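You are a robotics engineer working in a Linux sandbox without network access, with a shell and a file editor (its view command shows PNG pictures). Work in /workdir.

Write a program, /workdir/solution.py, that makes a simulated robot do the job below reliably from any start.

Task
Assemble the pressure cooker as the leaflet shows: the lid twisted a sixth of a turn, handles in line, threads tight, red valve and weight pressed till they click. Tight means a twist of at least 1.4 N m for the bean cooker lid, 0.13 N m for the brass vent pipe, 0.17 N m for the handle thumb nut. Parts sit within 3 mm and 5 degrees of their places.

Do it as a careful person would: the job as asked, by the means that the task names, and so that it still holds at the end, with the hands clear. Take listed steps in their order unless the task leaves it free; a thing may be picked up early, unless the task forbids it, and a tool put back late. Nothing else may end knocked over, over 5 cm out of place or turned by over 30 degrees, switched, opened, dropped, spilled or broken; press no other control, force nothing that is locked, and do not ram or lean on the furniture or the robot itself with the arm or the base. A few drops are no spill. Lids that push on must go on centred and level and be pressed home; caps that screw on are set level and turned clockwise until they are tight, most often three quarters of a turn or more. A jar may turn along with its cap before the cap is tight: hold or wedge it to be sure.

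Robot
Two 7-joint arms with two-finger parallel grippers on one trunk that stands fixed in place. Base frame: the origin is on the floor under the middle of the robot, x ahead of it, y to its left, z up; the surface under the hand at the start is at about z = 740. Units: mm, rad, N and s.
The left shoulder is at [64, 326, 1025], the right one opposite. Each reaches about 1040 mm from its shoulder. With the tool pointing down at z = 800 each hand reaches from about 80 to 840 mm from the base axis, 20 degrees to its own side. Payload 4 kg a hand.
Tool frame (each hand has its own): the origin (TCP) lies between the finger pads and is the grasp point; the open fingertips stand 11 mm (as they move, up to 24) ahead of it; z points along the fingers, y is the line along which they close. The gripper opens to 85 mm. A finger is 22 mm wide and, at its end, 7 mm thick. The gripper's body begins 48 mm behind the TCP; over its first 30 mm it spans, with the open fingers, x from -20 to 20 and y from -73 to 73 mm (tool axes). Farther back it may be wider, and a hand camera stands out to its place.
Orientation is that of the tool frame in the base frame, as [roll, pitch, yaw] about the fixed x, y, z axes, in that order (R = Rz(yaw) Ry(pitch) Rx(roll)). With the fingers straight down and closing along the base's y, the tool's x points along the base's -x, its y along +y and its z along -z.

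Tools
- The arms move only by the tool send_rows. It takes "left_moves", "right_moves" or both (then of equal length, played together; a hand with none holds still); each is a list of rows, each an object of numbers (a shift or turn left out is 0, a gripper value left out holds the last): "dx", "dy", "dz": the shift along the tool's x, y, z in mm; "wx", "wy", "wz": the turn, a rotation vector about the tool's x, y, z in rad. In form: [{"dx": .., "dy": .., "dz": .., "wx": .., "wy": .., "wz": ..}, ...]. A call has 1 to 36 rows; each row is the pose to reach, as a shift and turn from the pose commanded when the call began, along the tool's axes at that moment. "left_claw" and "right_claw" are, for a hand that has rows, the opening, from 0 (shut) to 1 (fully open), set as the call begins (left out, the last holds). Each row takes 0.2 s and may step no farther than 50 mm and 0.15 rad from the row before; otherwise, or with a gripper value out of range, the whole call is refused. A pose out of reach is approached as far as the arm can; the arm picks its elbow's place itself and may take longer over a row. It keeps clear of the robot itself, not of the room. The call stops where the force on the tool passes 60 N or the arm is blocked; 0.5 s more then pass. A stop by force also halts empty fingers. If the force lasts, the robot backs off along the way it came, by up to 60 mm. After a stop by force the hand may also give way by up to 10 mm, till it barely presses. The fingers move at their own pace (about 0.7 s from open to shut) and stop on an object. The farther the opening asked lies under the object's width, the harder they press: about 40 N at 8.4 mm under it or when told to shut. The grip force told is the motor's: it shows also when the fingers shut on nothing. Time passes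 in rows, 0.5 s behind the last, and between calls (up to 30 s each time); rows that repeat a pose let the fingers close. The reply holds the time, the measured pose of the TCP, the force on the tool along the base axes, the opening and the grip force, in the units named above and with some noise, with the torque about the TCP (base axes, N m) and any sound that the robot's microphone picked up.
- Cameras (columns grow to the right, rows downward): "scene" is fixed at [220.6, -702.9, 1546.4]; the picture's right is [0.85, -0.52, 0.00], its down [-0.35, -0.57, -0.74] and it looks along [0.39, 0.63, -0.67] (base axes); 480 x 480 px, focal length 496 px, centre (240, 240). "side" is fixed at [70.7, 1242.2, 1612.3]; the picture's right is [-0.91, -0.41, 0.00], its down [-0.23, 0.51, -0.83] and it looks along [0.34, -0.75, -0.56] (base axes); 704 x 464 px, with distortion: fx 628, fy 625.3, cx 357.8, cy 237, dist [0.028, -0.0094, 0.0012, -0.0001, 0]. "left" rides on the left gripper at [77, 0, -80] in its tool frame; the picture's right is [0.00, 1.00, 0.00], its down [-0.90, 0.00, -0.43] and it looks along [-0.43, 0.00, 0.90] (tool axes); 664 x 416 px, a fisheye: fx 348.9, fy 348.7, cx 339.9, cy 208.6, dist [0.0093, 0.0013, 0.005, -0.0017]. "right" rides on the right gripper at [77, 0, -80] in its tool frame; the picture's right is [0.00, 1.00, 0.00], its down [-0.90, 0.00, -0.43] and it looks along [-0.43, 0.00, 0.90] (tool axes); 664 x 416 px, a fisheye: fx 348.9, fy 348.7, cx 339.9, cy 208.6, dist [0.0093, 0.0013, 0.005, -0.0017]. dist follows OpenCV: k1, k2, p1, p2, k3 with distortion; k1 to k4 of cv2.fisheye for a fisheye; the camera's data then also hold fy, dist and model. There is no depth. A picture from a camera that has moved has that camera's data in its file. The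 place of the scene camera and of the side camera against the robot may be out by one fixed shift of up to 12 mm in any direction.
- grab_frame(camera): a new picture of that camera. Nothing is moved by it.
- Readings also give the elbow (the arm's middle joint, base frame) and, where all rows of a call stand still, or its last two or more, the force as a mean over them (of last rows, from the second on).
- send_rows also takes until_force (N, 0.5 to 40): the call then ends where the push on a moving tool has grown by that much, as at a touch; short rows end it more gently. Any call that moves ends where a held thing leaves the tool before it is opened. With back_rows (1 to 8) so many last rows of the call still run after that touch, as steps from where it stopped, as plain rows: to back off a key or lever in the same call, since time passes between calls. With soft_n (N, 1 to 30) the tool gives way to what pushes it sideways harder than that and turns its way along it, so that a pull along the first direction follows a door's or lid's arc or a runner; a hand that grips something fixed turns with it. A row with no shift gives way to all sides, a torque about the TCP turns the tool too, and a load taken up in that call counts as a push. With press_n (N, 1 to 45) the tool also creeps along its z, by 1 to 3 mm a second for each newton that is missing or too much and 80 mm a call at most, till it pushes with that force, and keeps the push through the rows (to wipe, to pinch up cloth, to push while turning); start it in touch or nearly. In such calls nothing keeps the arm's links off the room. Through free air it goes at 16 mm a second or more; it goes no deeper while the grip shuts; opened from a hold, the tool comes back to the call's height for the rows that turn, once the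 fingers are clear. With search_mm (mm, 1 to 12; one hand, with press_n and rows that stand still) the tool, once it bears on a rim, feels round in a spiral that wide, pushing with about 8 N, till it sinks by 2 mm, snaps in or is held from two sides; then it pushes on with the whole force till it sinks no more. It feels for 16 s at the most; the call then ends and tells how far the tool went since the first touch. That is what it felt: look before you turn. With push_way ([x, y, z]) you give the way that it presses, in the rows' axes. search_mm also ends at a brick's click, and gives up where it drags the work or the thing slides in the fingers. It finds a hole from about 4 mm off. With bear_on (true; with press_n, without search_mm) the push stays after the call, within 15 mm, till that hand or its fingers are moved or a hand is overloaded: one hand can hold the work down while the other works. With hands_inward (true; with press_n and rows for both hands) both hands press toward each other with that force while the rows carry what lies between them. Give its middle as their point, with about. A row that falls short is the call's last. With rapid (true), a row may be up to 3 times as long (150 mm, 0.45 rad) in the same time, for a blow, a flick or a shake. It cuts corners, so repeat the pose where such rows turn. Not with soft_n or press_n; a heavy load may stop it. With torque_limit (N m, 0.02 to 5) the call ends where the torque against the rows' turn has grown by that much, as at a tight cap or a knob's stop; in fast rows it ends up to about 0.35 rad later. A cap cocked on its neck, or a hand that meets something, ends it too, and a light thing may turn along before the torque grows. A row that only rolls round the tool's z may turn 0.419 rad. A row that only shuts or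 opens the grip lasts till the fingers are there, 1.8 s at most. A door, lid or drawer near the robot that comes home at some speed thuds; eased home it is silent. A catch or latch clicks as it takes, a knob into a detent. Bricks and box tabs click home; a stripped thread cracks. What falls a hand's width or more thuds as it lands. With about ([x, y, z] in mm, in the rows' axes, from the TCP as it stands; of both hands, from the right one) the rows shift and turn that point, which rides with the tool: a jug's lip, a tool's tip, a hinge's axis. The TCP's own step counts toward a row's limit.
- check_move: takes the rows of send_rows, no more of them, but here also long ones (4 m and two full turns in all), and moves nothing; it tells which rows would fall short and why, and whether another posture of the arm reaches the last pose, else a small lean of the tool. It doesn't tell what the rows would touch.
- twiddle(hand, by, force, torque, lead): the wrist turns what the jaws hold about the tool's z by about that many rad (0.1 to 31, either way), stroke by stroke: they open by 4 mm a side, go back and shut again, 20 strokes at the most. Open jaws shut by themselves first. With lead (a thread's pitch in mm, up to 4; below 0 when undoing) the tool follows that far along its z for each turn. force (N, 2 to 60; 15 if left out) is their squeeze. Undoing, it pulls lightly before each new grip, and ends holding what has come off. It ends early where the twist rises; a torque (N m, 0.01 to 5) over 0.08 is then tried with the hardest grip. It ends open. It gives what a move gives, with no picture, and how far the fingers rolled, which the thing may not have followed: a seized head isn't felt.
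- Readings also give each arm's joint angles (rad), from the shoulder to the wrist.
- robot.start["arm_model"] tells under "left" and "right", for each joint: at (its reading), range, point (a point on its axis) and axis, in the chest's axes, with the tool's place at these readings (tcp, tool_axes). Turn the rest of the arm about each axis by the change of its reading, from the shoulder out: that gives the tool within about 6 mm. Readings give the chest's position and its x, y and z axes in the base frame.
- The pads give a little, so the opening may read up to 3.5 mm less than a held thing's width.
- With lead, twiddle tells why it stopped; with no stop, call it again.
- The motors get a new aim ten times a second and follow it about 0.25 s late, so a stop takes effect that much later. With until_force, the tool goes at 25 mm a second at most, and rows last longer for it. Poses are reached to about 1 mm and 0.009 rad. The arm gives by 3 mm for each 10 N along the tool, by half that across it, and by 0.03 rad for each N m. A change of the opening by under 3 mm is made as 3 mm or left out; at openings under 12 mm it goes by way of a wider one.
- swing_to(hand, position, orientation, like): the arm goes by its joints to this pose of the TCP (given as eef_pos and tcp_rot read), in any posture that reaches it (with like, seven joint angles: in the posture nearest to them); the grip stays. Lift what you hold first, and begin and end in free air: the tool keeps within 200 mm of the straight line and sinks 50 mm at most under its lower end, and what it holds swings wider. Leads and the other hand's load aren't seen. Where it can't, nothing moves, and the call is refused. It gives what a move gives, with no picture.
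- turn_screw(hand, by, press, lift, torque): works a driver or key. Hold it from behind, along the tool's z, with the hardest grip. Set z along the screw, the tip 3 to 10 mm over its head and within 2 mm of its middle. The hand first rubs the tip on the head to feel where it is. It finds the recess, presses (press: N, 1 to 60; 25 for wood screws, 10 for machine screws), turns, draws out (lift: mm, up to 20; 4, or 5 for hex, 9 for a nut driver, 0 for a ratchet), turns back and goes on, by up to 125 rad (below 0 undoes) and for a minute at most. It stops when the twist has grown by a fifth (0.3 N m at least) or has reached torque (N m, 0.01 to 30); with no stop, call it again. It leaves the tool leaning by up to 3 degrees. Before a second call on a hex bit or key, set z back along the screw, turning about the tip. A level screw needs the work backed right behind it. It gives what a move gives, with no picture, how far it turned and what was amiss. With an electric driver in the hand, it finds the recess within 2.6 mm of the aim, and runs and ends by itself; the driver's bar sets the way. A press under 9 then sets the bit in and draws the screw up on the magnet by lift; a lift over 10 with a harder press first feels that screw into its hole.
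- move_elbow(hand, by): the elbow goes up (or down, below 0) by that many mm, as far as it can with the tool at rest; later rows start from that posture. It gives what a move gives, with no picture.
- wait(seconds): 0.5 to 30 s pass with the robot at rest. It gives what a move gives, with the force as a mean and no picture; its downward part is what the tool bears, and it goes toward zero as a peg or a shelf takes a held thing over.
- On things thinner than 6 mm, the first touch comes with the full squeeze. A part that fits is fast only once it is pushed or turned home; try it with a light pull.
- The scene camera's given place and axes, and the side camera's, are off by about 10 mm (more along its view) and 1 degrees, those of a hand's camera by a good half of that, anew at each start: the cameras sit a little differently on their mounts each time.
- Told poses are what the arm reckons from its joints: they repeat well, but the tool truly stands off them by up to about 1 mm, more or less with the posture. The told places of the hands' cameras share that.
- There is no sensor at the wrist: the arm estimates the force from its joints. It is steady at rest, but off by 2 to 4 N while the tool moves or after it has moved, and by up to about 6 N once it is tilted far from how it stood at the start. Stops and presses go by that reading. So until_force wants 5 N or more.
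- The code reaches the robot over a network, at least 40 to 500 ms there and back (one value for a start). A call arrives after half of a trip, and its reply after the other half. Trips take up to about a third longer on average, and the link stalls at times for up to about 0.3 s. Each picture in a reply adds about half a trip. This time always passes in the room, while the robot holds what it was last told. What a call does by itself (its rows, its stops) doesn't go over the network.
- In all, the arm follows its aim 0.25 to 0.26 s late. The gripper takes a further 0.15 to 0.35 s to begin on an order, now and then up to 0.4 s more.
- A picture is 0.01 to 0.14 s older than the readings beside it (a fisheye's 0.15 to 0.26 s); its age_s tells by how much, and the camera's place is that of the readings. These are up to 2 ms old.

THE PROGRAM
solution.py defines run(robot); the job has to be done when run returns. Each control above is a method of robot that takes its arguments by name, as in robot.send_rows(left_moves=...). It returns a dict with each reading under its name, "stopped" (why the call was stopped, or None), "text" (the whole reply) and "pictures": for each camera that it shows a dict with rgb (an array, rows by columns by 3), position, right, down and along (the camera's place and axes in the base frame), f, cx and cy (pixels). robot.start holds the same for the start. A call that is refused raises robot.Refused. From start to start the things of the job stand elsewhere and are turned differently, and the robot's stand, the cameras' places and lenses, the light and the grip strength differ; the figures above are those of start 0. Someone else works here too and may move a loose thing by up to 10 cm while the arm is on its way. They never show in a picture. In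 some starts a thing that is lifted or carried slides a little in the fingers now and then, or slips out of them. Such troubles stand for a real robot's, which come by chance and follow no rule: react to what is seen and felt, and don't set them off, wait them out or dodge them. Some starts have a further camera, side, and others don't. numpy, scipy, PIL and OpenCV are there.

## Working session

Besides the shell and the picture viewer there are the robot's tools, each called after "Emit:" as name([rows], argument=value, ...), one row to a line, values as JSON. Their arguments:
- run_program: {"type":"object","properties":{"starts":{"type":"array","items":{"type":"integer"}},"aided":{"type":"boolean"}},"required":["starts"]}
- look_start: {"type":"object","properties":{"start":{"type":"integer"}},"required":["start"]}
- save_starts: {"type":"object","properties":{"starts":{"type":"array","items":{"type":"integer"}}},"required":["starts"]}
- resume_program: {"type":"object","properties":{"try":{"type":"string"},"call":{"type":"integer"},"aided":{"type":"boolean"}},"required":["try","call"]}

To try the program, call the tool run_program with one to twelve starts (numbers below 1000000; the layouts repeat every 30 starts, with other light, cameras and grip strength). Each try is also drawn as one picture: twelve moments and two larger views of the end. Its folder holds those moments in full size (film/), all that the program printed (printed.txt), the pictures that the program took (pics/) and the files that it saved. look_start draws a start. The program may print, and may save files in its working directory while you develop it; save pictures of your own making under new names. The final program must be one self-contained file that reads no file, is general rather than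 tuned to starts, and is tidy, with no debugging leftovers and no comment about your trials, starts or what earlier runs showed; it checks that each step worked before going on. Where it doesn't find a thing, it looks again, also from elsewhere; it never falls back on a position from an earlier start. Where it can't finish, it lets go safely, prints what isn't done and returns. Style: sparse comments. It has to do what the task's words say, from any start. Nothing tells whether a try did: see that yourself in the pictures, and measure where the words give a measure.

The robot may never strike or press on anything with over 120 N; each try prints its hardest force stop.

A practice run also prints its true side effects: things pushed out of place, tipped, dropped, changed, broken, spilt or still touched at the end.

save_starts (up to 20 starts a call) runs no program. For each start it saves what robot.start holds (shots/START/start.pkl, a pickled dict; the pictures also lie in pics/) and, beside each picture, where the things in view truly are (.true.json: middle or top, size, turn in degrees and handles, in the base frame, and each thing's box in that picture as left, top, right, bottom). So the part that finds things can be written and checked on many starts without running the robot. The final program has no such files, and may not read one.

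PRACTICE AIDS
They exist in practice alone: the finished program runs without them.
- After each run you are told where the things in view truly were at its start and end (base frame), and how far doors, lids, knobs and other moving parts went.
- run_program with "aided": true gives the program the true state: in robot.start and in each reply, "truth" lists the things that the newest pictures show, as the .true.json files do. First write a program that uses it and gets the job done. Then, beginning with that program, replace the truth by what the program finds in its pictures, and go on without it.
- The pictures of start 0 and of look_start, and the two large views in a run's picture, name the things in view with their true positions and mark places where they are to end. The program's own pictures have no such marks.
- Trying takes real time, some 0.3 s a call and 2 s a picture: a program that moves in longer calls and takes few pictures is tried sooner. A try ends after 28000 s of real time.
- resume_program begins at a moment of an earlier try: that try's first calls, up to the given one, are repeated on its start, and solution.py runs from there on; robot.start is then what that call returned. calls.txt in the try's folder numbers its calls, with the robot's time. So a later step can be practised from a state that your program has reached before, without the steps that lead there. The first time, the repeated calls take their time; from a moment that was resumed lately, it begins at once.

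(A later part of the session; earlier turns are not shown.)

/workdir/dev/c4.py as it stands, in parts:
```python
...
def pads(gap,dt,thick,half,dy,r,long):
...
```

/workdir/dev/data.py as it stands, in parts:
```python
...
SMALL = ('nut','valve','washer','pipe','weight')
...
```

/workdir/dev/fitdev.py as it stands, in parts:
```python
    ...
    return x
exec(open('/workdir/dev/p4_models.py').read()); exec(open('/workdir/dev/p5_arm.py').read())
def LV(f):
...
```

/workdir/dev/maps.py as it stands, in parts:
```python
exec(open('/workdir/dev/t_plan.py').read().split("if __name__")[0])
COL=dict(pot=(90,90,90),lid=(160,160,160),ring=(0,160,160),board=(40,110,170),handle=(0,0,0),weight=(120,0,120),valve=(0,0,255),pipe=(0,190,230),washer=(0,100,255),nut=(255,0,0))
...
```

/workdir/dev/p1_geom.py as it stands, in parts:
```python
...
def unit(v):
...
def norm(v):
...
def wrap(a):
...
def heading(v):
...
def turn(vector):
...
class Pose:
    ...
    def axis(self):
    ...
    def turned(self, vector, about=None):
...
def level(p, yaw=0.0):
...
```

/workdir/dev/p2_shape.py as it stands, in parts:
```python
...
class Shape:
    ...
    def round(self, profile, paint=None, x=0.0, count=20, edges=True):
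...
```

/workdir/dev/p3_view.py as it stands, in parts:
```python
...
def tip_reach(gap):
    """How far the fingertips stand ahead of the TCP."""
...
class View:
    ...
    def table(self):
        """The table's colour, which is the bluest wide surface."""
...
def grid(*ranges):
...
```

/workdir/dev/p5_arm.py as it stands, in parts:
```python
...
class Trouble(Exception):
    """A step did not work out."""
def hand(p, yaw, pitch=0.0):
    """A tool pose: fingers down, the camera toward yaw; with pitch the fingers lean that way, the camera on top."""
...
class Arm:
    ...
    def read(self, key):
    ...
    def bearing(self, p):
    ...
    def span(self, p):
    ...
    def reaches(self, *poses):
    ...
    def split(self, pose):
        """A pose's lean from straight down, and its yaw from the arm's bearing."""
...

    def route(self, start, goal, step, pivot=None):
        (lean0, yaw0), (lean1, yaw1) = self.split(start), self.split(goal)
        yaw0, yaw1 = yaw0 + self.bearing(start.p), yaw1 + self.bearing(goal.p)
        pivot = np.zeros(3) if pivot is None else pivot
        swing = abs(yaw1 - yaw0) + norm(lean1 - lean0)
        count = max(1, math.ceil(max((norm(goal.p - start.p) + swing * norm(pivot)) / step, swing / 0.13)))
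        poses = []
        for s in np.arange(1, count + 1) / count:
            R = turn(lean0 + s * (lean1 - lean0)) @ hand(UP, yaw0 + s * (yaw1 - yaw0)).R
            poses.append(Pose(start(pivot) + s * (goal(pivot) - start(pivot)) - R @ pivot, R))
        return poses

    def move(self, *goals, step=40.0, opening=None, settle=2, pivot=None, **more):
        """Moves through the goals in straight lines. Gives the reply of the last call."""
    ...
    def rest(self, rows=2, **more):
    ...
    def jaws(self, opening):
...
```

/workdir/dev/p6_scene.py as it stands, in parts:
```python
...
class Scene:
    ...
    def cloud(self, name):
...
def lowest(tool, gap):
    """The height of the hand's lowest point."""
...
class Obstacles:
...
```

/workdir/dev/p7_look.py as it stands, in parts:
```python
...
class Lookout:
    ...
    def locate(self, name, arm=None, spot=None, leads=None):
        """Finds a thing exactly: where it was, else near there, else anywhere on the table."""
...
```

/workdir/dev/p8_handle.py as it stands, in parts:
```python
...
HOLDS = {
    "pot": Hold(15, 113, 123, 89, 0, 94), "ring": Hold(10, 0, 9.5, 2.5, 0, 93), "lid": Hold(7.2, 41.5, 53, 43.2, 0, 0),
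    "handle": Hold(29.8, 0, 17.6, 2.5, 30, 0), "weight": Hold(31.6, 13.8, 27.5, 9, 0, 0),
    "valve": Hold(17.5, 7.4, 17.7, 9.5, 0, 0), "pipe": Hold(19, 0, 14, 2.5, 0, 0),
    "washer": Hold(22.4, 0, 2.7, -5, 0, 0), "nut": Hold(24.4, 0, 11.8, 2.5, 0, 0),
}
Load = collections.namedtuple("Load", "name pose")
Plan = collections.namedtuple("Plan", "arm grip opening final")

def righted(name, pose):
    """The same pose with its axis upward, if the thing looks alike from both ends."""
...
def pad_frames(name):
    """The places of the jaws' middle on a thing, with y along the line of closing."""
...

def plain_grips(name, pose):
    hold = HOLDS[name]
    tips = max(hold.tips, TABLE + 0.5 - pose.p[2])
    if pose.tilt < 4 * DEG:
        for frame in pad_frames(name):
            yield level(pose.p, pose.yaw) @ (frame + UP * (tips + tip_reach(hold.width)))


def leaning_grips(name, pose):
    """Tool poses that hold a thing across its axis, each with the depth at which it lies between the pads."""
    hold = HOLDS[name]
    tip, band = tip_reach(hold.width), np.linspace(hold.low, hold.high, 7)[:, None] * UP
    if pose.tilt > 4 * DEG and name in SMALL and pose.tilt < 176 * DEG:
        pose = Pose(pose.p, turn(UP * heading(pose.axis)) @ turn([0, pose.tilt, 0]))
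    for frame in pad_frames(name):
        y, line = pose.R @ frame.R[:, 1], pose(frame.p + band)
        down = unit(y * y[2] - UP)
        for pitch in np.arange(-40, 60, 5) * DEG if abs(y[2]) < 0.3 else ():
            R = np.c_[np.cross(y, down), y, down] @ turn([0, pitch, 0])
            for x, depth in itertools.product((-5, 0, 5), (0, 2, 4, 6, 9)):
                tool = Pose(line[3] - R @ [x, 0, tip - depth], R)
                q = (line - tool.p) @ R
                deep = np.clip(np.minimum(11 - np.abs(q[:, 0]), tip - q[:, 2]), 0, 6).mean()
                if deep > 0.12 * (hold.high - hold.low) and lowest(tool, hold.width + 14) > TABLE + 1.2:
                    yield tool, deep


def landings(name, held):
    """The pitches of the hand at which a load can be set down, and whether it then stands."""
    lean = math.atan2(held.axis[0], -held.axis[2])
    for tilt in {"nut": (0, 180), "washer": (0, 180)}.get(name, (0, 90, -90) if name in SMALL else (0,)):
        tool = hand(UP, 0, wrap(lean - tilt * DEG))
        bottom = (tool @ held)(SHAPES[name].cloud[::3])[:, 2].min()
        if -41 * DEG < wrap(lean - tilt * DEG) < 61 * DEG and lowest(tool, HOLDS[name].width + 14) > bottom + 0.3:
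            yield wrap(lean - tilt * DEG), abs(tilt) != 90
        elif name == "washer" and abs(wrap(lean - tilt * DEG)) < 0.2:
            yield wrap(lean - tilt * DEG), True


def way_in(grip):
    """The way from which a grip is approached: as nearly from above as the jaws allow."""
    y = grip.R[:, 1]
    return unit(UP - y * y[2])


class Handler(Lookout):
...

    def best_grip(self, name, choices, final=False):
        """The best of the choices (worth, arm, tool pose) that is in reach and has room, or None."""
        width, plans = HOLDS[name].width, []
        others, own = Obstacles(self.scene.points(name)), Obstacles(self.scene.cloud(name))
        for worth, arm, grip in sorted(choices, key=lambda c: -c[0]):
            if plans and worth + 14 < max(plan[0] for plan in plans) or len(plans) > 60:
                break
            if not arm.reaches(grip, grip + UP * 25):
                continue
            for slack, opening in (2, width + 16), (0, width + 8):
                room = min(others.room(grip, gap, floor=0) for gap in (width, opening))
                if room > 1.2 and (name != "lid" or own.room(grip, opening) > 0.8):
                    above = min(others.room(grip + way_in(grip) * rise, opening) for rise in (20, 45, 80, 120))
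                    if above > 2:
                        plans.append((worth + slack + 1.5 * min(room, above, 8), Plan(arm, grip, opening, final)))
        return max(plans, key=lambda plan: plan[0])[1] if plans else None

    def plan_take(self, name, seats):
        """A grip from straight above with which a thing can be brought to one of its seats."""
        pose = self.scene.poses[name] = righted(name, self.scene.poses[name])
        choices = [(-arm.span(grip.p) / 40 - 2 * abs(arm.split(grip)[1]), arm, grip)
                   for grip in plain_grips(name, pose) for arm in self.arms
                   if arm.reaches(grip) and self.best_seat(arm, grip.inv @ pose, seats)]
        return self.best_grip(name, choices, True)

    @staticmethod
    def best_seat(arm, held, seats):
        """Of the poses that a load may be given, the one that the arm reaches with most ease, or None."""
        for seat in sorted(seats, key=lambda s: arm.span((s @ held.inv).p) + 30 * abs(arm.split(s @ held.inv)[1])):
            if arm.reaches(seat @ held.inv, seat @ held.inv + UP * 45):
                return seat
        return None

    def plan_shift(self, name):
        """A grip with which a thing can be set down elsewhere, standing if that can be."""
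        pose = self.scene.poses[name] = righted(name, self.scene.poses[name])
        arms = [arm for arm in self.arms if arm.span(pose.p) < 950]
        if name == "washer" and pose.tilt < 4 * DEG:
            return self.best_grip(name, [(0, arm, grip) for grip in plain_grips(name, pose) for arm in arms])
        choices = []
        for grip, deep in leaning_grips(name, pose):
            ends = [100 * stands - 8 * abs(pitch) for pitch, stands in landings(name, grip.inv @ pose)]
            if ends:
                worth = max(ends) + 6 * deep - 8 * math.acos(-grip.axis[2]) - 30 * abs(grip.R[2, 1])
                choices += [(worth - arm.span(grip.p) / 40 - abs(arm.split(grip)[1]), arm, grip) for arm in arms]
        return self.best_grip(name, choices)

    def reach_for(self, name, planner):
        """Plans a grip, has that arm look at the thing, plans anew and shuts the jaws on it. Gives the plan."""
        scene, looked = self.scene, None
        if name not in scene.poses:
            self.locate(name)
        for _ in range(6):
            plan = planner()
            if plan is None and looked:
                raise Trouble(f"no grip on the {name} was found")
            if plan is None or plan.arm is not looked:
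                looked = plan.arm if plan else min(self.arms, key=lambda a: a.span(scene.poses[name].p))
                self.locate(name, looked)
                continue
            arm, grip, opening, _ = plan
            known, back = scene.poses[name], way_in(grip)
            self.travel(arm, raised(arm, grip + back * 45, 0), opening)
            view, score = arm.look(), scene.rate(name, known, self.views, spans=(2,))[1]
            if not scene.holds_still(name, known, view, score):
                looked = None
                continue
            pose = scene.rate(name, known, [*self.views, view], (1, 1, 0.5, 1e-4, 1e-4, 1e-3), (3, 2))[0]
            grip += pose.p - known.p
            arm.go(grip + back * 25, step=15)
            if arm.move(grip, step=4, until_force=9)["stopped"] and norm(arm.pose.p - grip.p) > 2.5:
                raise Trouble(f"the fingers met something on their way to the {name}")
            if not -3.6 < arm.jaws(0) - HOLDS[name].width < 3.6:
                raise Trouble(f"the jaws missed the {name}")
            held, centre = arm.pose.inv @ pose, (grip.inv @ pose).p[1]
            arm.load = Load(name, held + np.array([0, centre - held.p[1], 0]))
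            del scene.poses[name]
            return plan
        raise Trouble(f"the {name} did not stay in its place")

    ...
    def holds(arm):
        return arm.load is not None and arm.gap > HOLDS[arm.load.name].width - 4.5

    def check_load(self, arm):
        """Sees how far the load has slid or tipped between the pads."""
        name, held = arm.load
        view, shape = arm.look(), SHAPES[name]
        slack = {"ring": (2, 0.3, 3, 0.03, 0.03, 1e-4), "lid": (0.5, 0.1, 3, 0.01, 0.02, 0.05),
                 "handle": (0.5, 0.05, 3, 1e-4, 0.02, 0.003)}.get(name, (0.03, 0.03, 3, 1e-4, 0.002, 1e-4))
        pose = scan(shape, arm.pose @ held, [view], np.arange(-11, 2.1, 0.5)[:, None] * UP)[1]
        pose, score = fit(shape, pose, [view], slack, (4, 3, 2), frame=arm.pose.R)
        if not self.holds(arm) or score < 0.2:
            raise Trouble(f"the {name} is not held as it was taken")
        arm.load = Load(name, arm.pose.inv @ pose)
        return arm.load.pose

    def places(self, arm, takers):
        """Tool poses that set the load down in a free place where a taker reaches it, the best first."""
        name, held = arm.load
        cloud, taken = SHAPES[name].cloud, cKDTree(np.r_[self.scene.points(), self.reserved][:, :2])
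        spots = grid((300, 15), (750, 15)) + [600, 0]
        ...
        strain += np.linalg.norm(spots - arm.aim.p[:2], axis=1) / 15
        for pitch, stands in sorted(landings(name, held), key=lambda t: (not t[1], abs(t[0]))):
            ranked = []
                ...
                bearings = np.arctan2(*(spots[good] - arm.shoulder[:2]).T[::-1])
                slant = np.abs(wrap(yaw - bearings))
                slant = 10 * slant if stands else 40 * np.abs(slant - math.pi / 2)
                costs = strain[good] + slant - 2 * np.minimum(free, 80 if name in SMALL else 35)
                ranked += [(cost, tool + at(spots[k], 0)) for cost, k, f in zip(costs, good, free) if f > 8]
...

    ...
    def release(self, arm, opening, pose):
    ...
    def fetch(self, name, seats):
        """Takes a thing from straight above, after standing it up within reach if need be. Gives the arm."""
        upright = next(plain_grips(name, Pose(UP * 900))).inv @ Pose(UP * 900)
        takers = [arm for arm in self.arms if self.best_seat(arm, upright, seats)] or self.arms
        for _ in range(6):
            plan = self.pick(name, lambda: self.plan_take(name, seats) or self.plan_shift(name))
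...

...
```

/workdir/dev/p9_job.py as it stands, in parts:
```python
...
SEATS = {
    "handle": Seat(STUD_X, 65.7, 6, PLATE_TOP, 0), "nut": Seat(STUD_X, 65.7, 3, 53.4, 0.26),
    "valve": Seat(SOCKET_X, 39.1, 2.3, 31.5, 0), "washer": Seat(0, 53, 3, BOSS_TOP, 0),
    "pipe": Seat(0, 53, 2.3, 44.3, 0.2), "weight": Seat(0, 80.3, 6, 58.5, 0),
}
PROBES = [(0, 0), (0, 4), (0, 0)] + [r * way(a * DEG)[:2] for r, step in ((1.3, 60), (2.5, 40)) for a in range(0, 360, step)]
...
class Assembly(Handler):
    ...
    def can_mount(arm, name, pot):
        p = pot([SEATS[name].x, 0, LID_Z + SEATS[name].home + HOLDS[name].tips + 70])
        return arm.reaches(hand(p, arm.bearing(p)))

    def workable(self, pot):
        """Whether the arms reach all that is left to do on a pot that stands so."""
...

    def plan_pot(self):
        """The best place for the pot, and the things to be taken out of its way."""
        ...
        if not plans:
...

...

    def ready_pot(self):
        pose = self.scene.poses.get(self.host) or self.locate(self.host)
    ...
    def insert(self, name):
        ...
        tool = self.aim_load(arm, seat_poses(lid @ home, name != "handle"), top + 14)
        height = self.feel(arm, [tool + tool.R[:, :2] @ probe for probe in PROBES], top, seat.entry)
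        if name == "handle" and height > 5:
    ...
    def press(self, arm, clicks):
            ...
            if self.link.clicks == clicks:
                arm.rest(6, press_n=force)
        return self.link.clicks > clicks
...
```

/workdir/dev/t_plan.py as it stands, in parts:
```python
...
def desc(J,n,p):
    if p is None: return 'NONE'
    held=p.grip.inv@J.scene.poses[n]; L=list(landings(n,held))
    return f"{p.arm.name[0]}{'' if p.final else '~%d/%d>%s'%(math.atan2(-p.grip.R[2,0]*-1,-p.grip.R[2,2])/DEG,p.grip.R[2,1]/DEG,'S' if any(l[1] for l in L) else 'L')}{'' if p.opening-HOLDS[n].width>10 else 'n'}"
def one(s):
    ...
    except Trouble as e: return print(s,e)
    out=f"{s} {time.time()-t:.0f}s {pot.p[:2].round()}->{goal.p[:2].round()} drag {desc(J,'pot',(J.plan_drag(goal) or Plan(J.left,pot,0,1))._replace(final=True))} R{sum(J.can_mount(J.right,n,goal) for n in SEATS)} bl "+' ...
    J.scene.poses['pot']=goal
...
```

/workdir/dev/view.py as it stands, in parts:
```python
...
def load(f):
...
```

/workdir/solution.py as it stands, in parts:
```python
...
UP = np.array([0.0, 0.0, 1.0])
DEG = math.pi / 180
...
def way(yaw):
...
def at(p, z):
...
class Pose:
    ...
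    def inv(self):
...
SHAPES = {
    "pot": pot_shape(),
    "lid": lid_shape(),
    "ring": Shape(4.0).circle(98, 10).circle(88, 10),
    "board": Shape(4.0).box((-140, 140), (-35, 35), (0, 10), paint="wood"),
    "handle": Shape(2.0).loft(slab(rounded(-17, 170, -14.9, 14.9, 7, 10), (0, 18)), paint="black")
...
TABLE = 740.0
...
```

View /tmp/a.png

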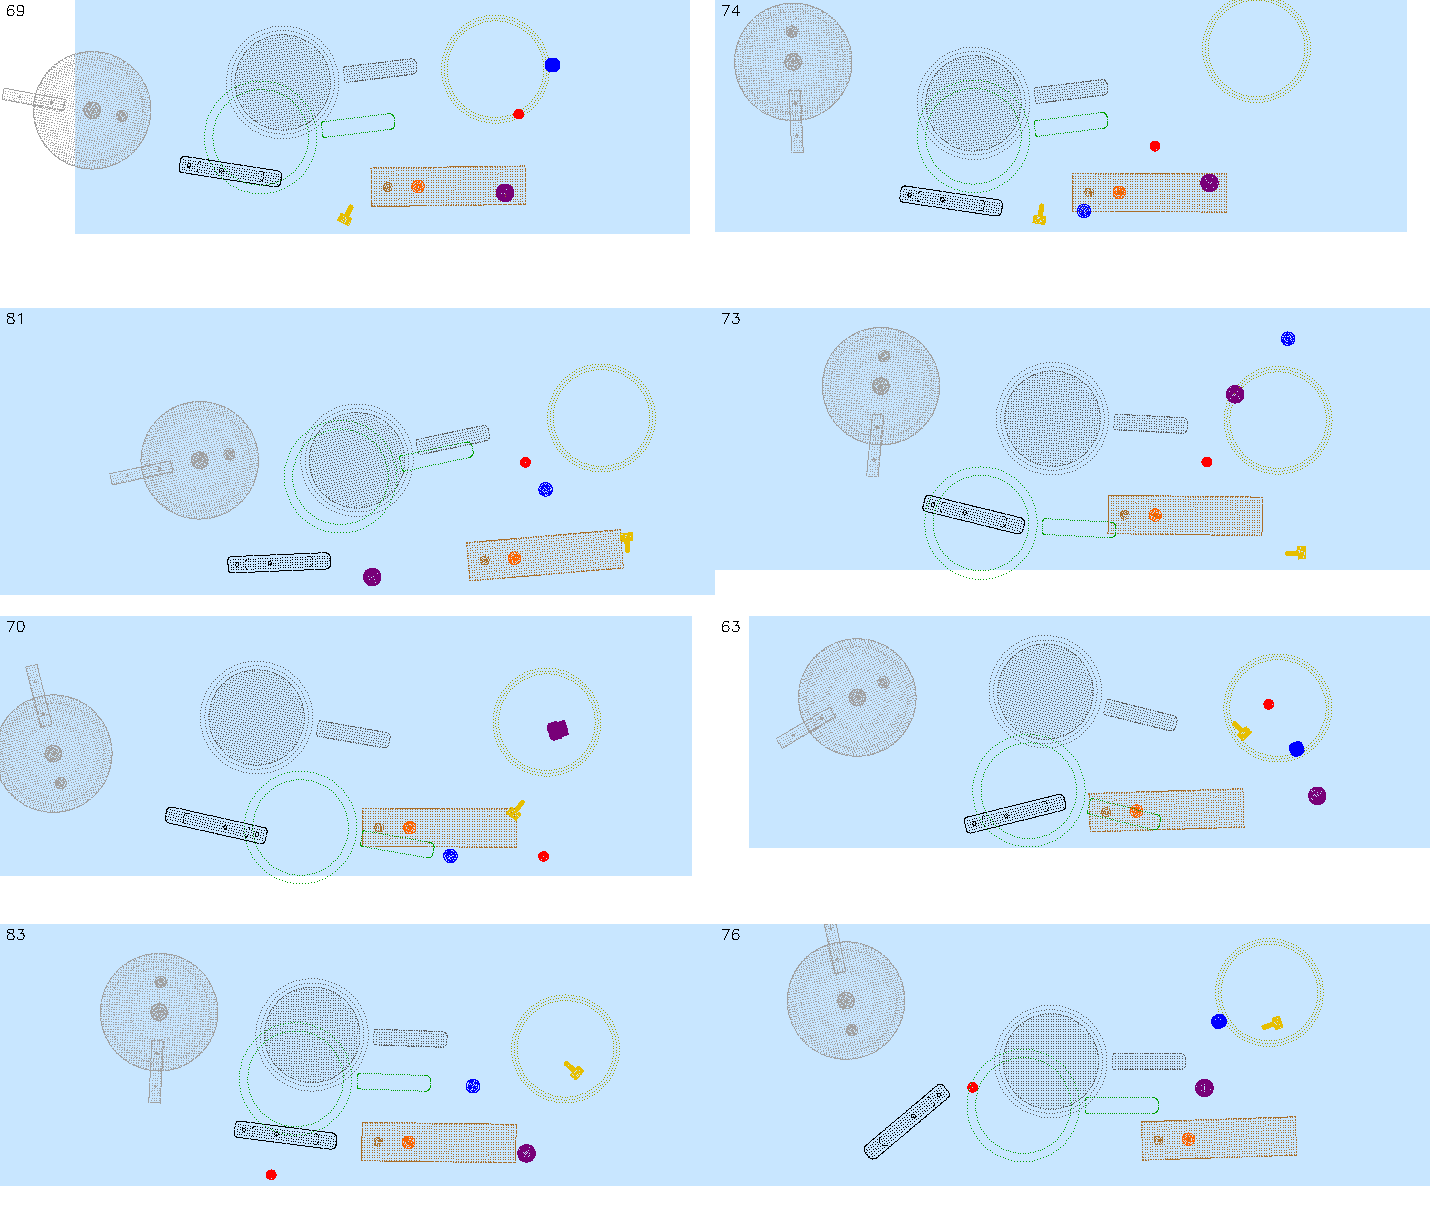

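```bash
cd /workdir && export OMP_NUM_THREADS=1 && python3 - <<'E'
s=open('dev/p8_handle.py').read()
s=s.replace('''Load = collections.namedtuple("Load", "name pose")
Plan = collections.namedtuple("Plan", "arm grip opening final")''','''Load = collections.namedtuple("Load", "name pose width")
Plan = collections.namedtuple("Plan", "arm grip width opening final")''')
old=s[s.index("def plain_grips"):s.index("def way_in")]
s=s.replace(old,'''def plain_grips(name, pose):
    """Grips from above on a standing thing. What is to be screwed or slid is taken with a plumb hand."""
    hold = HOLDS[name]
    tips, centre = max(hold.tips, TABLE + 0.5 - pose.p[2]), UP * (hold.low + hold.high) / 2
    for frame in pad_frames(name) if pose.tilt < 4 * DEG else ():
        for pitch in (0,) if name in ("nut", "pipe", "pot") else (0, 20 * DEG):
            tool = (frame + UP * (tips + tip_reach(hold.width))).turned(frame.R[:, 1] * pitch, frame.p + centre)
            yield level(pose.p, pose.yaw) @ (tool + UP * (tips - lowest(tool, hold.width)))


def leaning_grips(name, pose):
    """Grips across a thing's axis or on its ends: the tool's pose, the width, and how deep it lies between the pads."""
    hold, length = HOLDS[name], SHAPES[name].cloud[:, 2].max()
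    if name in SMALL and 4 * DEG < pose.tilt < 176 * DEG:
        pose = Pose(pose.p, turn(UP * heading(pose.axis)) @ turn([0, pose.tilt, 0]))
    band = np.linspace(hold.low, hold.high, 7)[:, None] * UP
    ways = [(pose.R @ frame.R[:, 1], pose(frame.p + band), hold.width) for frame in pad_frames(name)]
    ways += [(pose.axis * side, pose([UP * length / 2] * 7), length) for side in (1, -1) if name in SMALL]
    for y, line, width in ways:
        down, tip = unit(y * y[2] - UP), tip_reach(width)
        for pitch in np.arange(-40, 60, 5) * DEG if abs(y[2]) < 0.3 else ():
            R = np.c_[np.cross(y, down), y, down] @ turn([0, pitch, 0])
            for x, depth in itertools.product((-5, 0, 5), (0, 2, 4, 6, 9)):
                tool = Pose(line[3] - R @ [x, 0, tip - depth], R)
                q = (line - tool.p) @ R
                deep = np.clip(np.minimum(11 - np.abs(q[:, 0]), tip - q[:, 2]), 0, 6).mean()
                if deep > 0.12 * (hold.high - hold.low) and lowest(tool, width + 14) > TABLE + 1.2:
                    yield tool, width, deep - 4 * (width != hold.width)


def landings(load):
    """The pitches of the hand at which a load can be set down, and whether it then stands."""
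    name, held, width = load
    lean = math.atan2(held.axis[0], -held.axis[2])
    tilts = {"nut": (0, 180), "washer": (0, 180)}.get(name, (0, 90, -90) if name in SMALL else (0,))
    ways = [(wrap(lean - tilt * DEG), abs(tilt) != 90) for tilt in tilts]
    for pitch, stands in ways if abs(held.axis[1]) < 0.7 else [(0, False)]:
        tool = hand(UP, 0, pitch)
        bottom = (tool @ held)(SHAPES[name].cloud[::3])[:, 2].min()
        if -41 * DEG < pitch < 61 * DEG and (name == "washer" or lowest(tool, width + 14) > bottom + 0.3):
            yield pitch, stands


''')
old=s[s.index("    def best_grip"):s.index("    @staticmethod\n    def best_seat")]
s=s.replace(old,'''    def best_grip(self, name, choices, final=False):
        """The best of the choices (worth, arm, tool pose, width) that is in reach and has room, or None."""
        others, own, plans = Obstacles(self.scene.points(name)), Obstacles(self.scene.cloud(name)), []
        for worth, arm, grip, width in sorted(choices, key=lambda c: -c[0]):
            if plans and worth + 14 < max(plan[0] for plan in plans) or len(plans) > 60:
                break
            if not arm.reaches(grip, grip + UP * 25):
                continue
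            for slack, opening in (2, width + 16), (0, width + 8):
                room = min(others.room(grip, gap, floor=0) for gap in (width, opening))
                if room > 1.2 and (name != "lid" or own.room(grip, opening) > 0.8):
                    above = min(others.room(grip + way_in(grip) * rise, opening) for rise in (20, 45, 80, 120))
                    if above > 2:
                        plans.append((worth + slack + 1.5 * min(room, above, 8), Plan(arm, grip, width, opening, final)))
        return max(plans, key=lambda plan: plan[0])[1] if plans else None

    def plan_take(self, name, seats):
        """A grip from above with which a thing can be brought to one of its seats."""
        pose = self.scene.poses[name] = righted(name, self.scene.poses[name])
        choices = [(-arm.strain(grip), arm, grip, HOLDS[name].width) for grip in plain_grips(name, pose) for arm in self.arms
                   if arm.reaches(grip) and self.best_seat(arm, grip.inv @ pose, seats)]
        return self.best_grip(name, choices, True)

''')
s=s.replace("key=lambda s: arm.span((s @ held.inv).p) + 30 * abs(arm.split(s @ held.inv)[1])):","key=lambda seat: arm.strain(seat @ held.inv)):")
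old=s[s.index('        if name == "washer" and pose.tilt'):s.index("    def reach_for")]
s=s.replace(old,'''        grips, choices = leaning_grips(name, pose), []
        if name == "washer" and pose.tilt < 4 * DEG:
            grips = [(grip, HOLDS[name].width, 0) for grip in plain_grips(name, pose)]
        for grip, width, deep in grips:
            ends = [100 * stands - 8 * abs(pitch) for pitch, stands in landings(Load(name, grip.inv @ pose, width))]
            if ends:
                worth = max(ends) + 6 * deep - 30 * abs(grip.R[2, 1])
                choices += [(worth - arm.strain(grip), arm, grip, width) for arm in arms]
        return self.best_grip(name, choices)

''')
s=s.replace("arm, grip, opening, _ = plan","arm, grip, width, opening, _ = plan")
s=s.replace("if not -3.6 < arm.jaws(0) - HOLDS[name].width < 3.6:","if abs(arm.jaws(0) - width) > 3.6:")
s=s.replace("centre - held.p[1], 0]))","centre - held.p[1], 0]), width)")
s=s.replace("arm.gap > HOLDS[arm.load.name].width - 4.5","arm.gap > arm.load.width - 4.5")
s=s.replace("""        name, held = arm.load
        view, shape""","""        name, held, width = arm.load
        view, shape""")
s=s.replace("frame=arm.pose.R)","frame=level(UP, arm.pose.yaw).R)")
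s=s.replace("arm.load = Load(name, arm.pose.inv @ pose)","arm.load = Load(name, arm.pose.inv @ pose, width)")
s=s.replace("""        name, held = arm.load
        cloud, taken""","""        name, held, _ = arm.load
        cloud, taken""")
s=s.replace("sorted(landings(name, held), key","sorted(landings(arm.load), key")
s=s.replace("""        name, held = arm.load
        obstacles, opening = Obstacles(self.scene.points()), HOLDS[name].width + 14""","""        name, held, width = arm.load
        obstacles, opening = Obstacles(self.scene.points()), width + 14""")
s=s.replace("""                slant = np.abs(wrap(yaw - bearings))
                slant = 10 * slant if stands else 40 * np.abs(slant - math.pi / 2)
""","""                slant = 10 * np.abs(wrap(yaw - bearings))
                if not stands:
                    slant += 60 * np.abs(np.abs(wrap(heading((tool @ held).axis) - bearings)) - 100 * DEG)
""")
s=s.replace("""        upright = next(plain_grips(name, Pose(UP * 900))).inv @ Pose(UP * 900)
        takers = [arm for arm in self.arms if self.best_seat(arm, upright, seats)] or self.arms
""","""        helds = [grip.inv @ seats[0] for grip in plain_grips(name, seats[0])][:4]
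        takers = [arm for arm in self.arms if any(self.best_seat(arm, held, seats) for held in helds)] or self.arms
""")
open('dev/p8_handle.py','w').write(s)

s=open('dev/p5_arm.py').read()
s=s.replace('''    def route(self''','''    def strain(self, pose):
        lean, yaw = self.split(pose)
        return self.span(pose.p) / 40 + abs(yaw) + 12 * norm(lean)

    def route(self''')
open('dev/p5_arm.py','w').write(s)

s=open('dev/p9_job.py').read()
s=s.replace("return arm.reaches(hand(p, arm.bearing(p)))","return arm.reaches(hand(p, arm.bearing(p), 0 if SEATS[name].torque else 20 * DEG))")
old=s[s.index("    def plan_pot"):s.index("    def ready_pot")]
s=s.replace(old,'''    def hindrances(self, now, goal, others):
        """What sliding the pot to a goal costs, and the things that are to be taken out of its way first."""
        shift, cost, blockers = (goal.p - now.p)[:2], 0, []
        for name, points in others.items():
            off = points[:, :2] - now.p[:2]
            along = np.clip(off @ shift / (shift @ shift + 1e-9), 0, 1)
            swept = np.linalg.norm(off - along[:, None] * shift, axis=1).min()
            hit = swept < min(104, np.linalg.norm(off, axis=1).min() - 1)
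            if name in SEATS:
                x, y, _ = goal.inv(self.scene.poses[name]([HOLDS[name].along, 0, 0]))
                hit |= min(math.hypot(x, y) - 107, math.hypot(max(abs(x - 175) - 70, 0), y) - 15) < 55
                cost += 200 * (not self.can_mount(min(self.arms, key=lambda arm: arm.span(points[0])), name, goal))
            if hit:
                cost += {"board": 3000, "lid": 300, "ring": 300, "washer": 300}.get(name, 60)
                blockers += [name] * (name != "board")
        return cost, blockers

    def plan_pot(self):
        """The best place for the pot, and the things to be taken out of its way."""
        scene, best = self.scene, (math.inf, None, [])
        now = level(at(scene.poses[self.host].p, TABLE), scene.poses[self.host].yaw)
        others = {name: scene.cloud(name)[::3] for name in scene.poses if name != self.host}
        moves = grid((260, 13), (220, 13), (30 * (self.host == "pot"), 15))
        efforts = 0.3 * np.hypot(*moves.T[:2]) + 2 * np.abs(moves[:, 2]) + 150 * moves.any(1)
        for effort, (x, y, yaw) in zip(np.sort(efforts), moves[np.argsort(efforts)]):
            goal = level(now.p + [x, y, 0], now.yaw + yaw * DEG)
            far = goal + np.array([10.0 * (effort > 0), 0, 0])
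            if effort < best[0] and goal.p[0] > self.table[0, 0] + 85 and self.workable(far):
                cost, blockers = self.hindrances(now, goal, others)
                best = min(best, (effort + cost, goal, blockers), key=lambda plan: plan[0])
        if best[1] is None:
            raise Trouble("there is no place for the pot that both arms reach")
        return best[1:]

    def plan_drag(self, goal):
        """A grip at the side that leads when the pot is slid."""
        name, pose, choices = self.host, self.scene.poses[self.host], []
        for grip, arm in itertools.product(plain_grips(name, pose), self.arms):
            end = (goal + UP * (pose.p[2] - TABLE)) @ pose.inv @ grip
            side = unit(at(end.p - goal.p, 0))
            if side @ way(goal.yaw) < 0.7 and arm.reaches(end, end + UP * 50):
                choices.append((40 * side @ unit(at(goal.p - pose.p, 0)) - arm.strain(grip), arm, grip, HOLDS[name].width))
        return self.best_grip(name, choices)

    def place_pot(self):
        """Slides the pot to where both arms can work on it."""
        scene, name = self.scene, self.host
        if name not in scene.poses:
            self.locate(name)
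        for _ in range(4):
            goal, blockers = self.plan_pot()
            shift = at(goal.p - scene.poses[name].p, 0)
            self.reserved = np.concatenate([goal(SHAPES["pot"].cloud[::4]) - shift * s for s in np.linspace(0, 1, 6)])
            for other in blockers:
                if self.plan_shift(other):
                    self.shift(other)
            self.reserved = self.reserved[:0]
            if norm(shift) < 1 and abs(wrap(goal.yaw - scene.poses[name].yaw)) < DEG:
                return
            plan = self.reach_for(name, lambda: self.plan_drag(goal))
            arm, held = plan.arm, plan.arm.load.pose
            arm.move((goal + UP * ((arm.aim @ held).p[2] - TABLE)) @ held.inv, step=5, pivot=held.p, until_force=25)
            self.release(arm, plan.width + 20, arm.pose @ held)
            self.locate(name)
        raise Trouble("the pot did not stay where it was put")

''')
s=s.replace("[tool + tool.R[:, :2] @ probe for probe in PROBES]","[tool + level(UP, tool.yaw).R[:, :2] @ probe for probe in PROBES]")
s=s.replace("arm.rest(6, press_n=force)","arm.rest(6, press_n=force, push_way=(-arm.aim.R[2]).tolist())")
open('dev/p9_job.py','w').write(s)
s=open('dev/t_plan.py').read()
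s=s.replace("L=list(landings(n,held))","L=list(landings(Load(n,held,p.width)))").replace("Plan(J.left,pot,0,1))._replace(final=True)","Plan(J.left,pot,0,0,0))")
s=s.replace("{'' if p.final else '~%d/%d>%s'%(math.atan2(-p.grip.R[2,0]*-1,-p.grip.R[2,2])/DEG,","{('' if p.grip.axis[2]<-.99 else 'p') if p.final or n=='pot' else '~%d/%d>%s'%(math.atan2(p.grip.R[2,0],-p.grip.R[2,2])/DEG,").replace("p.opening-HOLDS[n].width>10 else 'n'}","p.opening-p.width>10 else 'n'}{'E'*(p.width!=HOLDS[n].width)}")
s=s.replace("{goal.p[:2].round()} drag","{goal.p[:2].round()} {pot.yaw/DEG:.0f}>{goal.yaw/DEG:.0f} drag")
open('dev/t_plan.py','w').write(s)
E
time python3 dev/t_plan.py | sed 's/~0\/0>S//g; s/pipe(90):r~0\/0>L/pL/'
```

```text
63 1s [762.  49.]->[580. 101.] -104>-119 drag l R6 bl handle:l bur nut/ring pipe/ring | nut(44):r valve(0):rp pipe(89):r~0/0>L weight(0):rp
64 0s [600.  40.]->[600.  40.] -90>-90 drag l R6 bl  bur  | valve(0):rp pipe(90):r~-29/0>S
65 0s [658.  52.]->[606.  52.] -96>-96 drag l R6 bl  bur  | handle(0):lp valve(0):rp pL weight(134):r~20/0>L
66 1s [650. -10.]->[611.  42.] -90>-120 drag r R6 bl  bur nut/ring pipe/ring | handle(0):lp nut(39):r valve(0):rp pL weight(180):r~-29/0>L
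67 0s [625.  76.]->[612.  63.] -93>-93 drag l R6 bl  bur pipe/ring weight/ring | nut(27):r valve(0):rp pipe(106):r~5/0>L weight(0):rp
68 1s [732. -60.]->[602.  44.] -85>-85 drag r R6 bl handle:l bur nut/ring pipe/ring | valve(0):rp pipe(85):r~-25/0>S
69 1s [750. 136.]->[620.  97.] -83>-83 drag l R5 bl handle:l pipe:l~-29/0>S bur nut/ring valve/ring | nut(42):r valve(0):rp weight(0):rp
70 3s [715. 183.]->[585.  92.] -100>-85 drag l R6 bl handle:l bur  | valve(0):rp pipe(89):r~-29/0>S weight(85):r~-25/0>S
71 1s [695. -67.]->[578.  -2.] -85>-70 drag r R6 bl handle:r~-40/0>S bur  | pipe(90):r~-34/0>S weight(0):rp
72 1s [650. -60.]->[572.   4.] -90>-90 drag r R6 bl handle:l bur  | valve(94):r~0/0>Ln pipe(90):r~-34/0>Sn
73 2s [699.  36.]->[608.  62.] -93>-78 drag l R6 bl handle:l bur weight/ring | nut(0):r~15/0>S valve(180):r~-29/0>L pipe(90):r~-34/0>S weight(0):rp
75 0s [630.  81.]->[604.  68.] -93>-93 drag l R6 bl  bur  | valve(0):rp pL weight(84):r~-25/0>S
76 1s [650.  40.]->[598.  78.] -90>-90 drag l R6 bl valve:l~-9/0>S bur nut/ring | nut(37):r pipe(90):r~-34/0>S weight(0):rp
77 2s [648. 129.]->[596.  77.] -87>-87 drag l R6 bl nut:l~-14/0>S bur  | pL weight(0):rp
78 1s [686. -65.]->[608.  65.] -84>-84 drag r R6 bl handle:l bur  | nut(4):r~-9/0>S valve(0):rp pipe(80):r~-34/0>S weight(0):rp
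74 2s [712. 180.]->[608. 115.] -83>-83 drag l R5 bl handle:l valve:r pipe:l~-29/0>S bur  | lid(0):lp nut(0):l[20s] weight(0):rp
79 2s [716.  85.]->[599.  72.] -97>-82 drag l R6 bl handle:l bur  | nut(0):r~5/0>S pL
80 1s [651.  53.]->[612.  66.] -89>-89 drag l R6 bl handle:l bur nut/ring | pipe(89):r~0/0>L weight(0):rp
83 2s [698.  82.]->[594.  82.] -92>-92 drag l R6 bl handle:l nut:r bur  | valve(0):lp pipe(90):r~-29/0>S weight(0):rp
82 1s [650. -10.]->[611.  68.] -90>-90 drag l R6 bl valve:r~20/0>S bur  | handle(0):lp pL weight(180):r~-29/0>L
84 1s [650. -60.]->[559.  -8.] -90>-90 drag r R6 bl handle:l bur pipe/ring | nut(0):r~15/0>S pipe(91):r~0/0>L
85 0s [679. 127.]->[614.  62.] -108>-108 drag l R6 bl  bur  | valve(0):rp pipe(90):r~-29/0>S weight(0):rp
86 0s [612.  28.]->[612.  66.] -90>-90 drag l R6 bl  bur pipe/ring weight/ring | valve(180):r~-29/0>L pipe(89):r~-40/0>S weight(0):rp
87 1s [667. -13.]->[602.  52.] -86>-86 drag l R6 bl handle:l bur  | valve(0):rp pL
88 0s [640.  74.]->[601.  74.] -89>-89 drag l R6 bl  bur pipe/ring weight/ring | pL weight(0):rp
89 0s [611.  47.]->[611.  47.] -88>-88 drag l R6 bl  bur  | handle(0):l~34/0>S valve(0):rp pipe(89):r~-29/0>S
90 0s [632. 157.]->[580. 105.] -82>-82 drag l R6 bl  bur  | handle(0):l~20/0>S valve(0):rp pL weight(134):r~5/0>L
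91 1s [698.  77.]->[607.  64.] -97>-97 drag l R6 bl handle:l bur  | valve(0):rp pL weight(0):rpmultiprocessing.pool.RemoteTraceback: 
"""
Traceback (most recent call last):
  File "/workdir/dev/t_plan.py", line 25, in one
    t=time.time(); d=desc(J,n,J.plan_take(n,seats) or J.plan_shift(n))
                     ~~~~^^^^^^^^^^^^^^^^^^^^^^^^^^^^^^^^^^^^^^^^^^^^^
  File "/workdir/dev/t_plan.py", line 13, in desc
    return f"{p.arm.name[0]}{('' if p.grip.axis[2]<-.99 else 'p') if p.final or n=='pot' else '~%d/%d>%s'%(math.atan2(p.grip.R[2,0],-p.grip.R[2,2])/DEG,p.grip.R[2,1]/DEG,'S' if any(l[1] for l in L) else 'L')}{'' if p.opening-p.width>10 else 'n'}{'E'*(p.width!=HOLDS[n].width)}"
                                                                                                                                                                                                                                                      ~~~^^~~~~~~~~~~~~~~~~~~~~~~~~
TypeError: can't multiply sequence by non-int of type 'numpy.bool'
"""

The above exception was the direct cause of the following exception:

Traceback (most recent call last):
  File "/workdir/dev/t_plan.py", line 31, in <module>
    if __name__=='__main__': Pool(2).map(one,[int(a) for a in sys.argv[1:]] or list(RUNS),1)
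                             ~~~~~~~~~~~^^^^^^^^^^^^^^^^^^^^^^^^^^^^^^^^^^^^^^^^^^^^^^^^^^^^
TypeError: can't multiply sequence by non-int of type 'numpy.bool'

real	1m12.546s
user	2m19.676s
sys	0m0.539s
```

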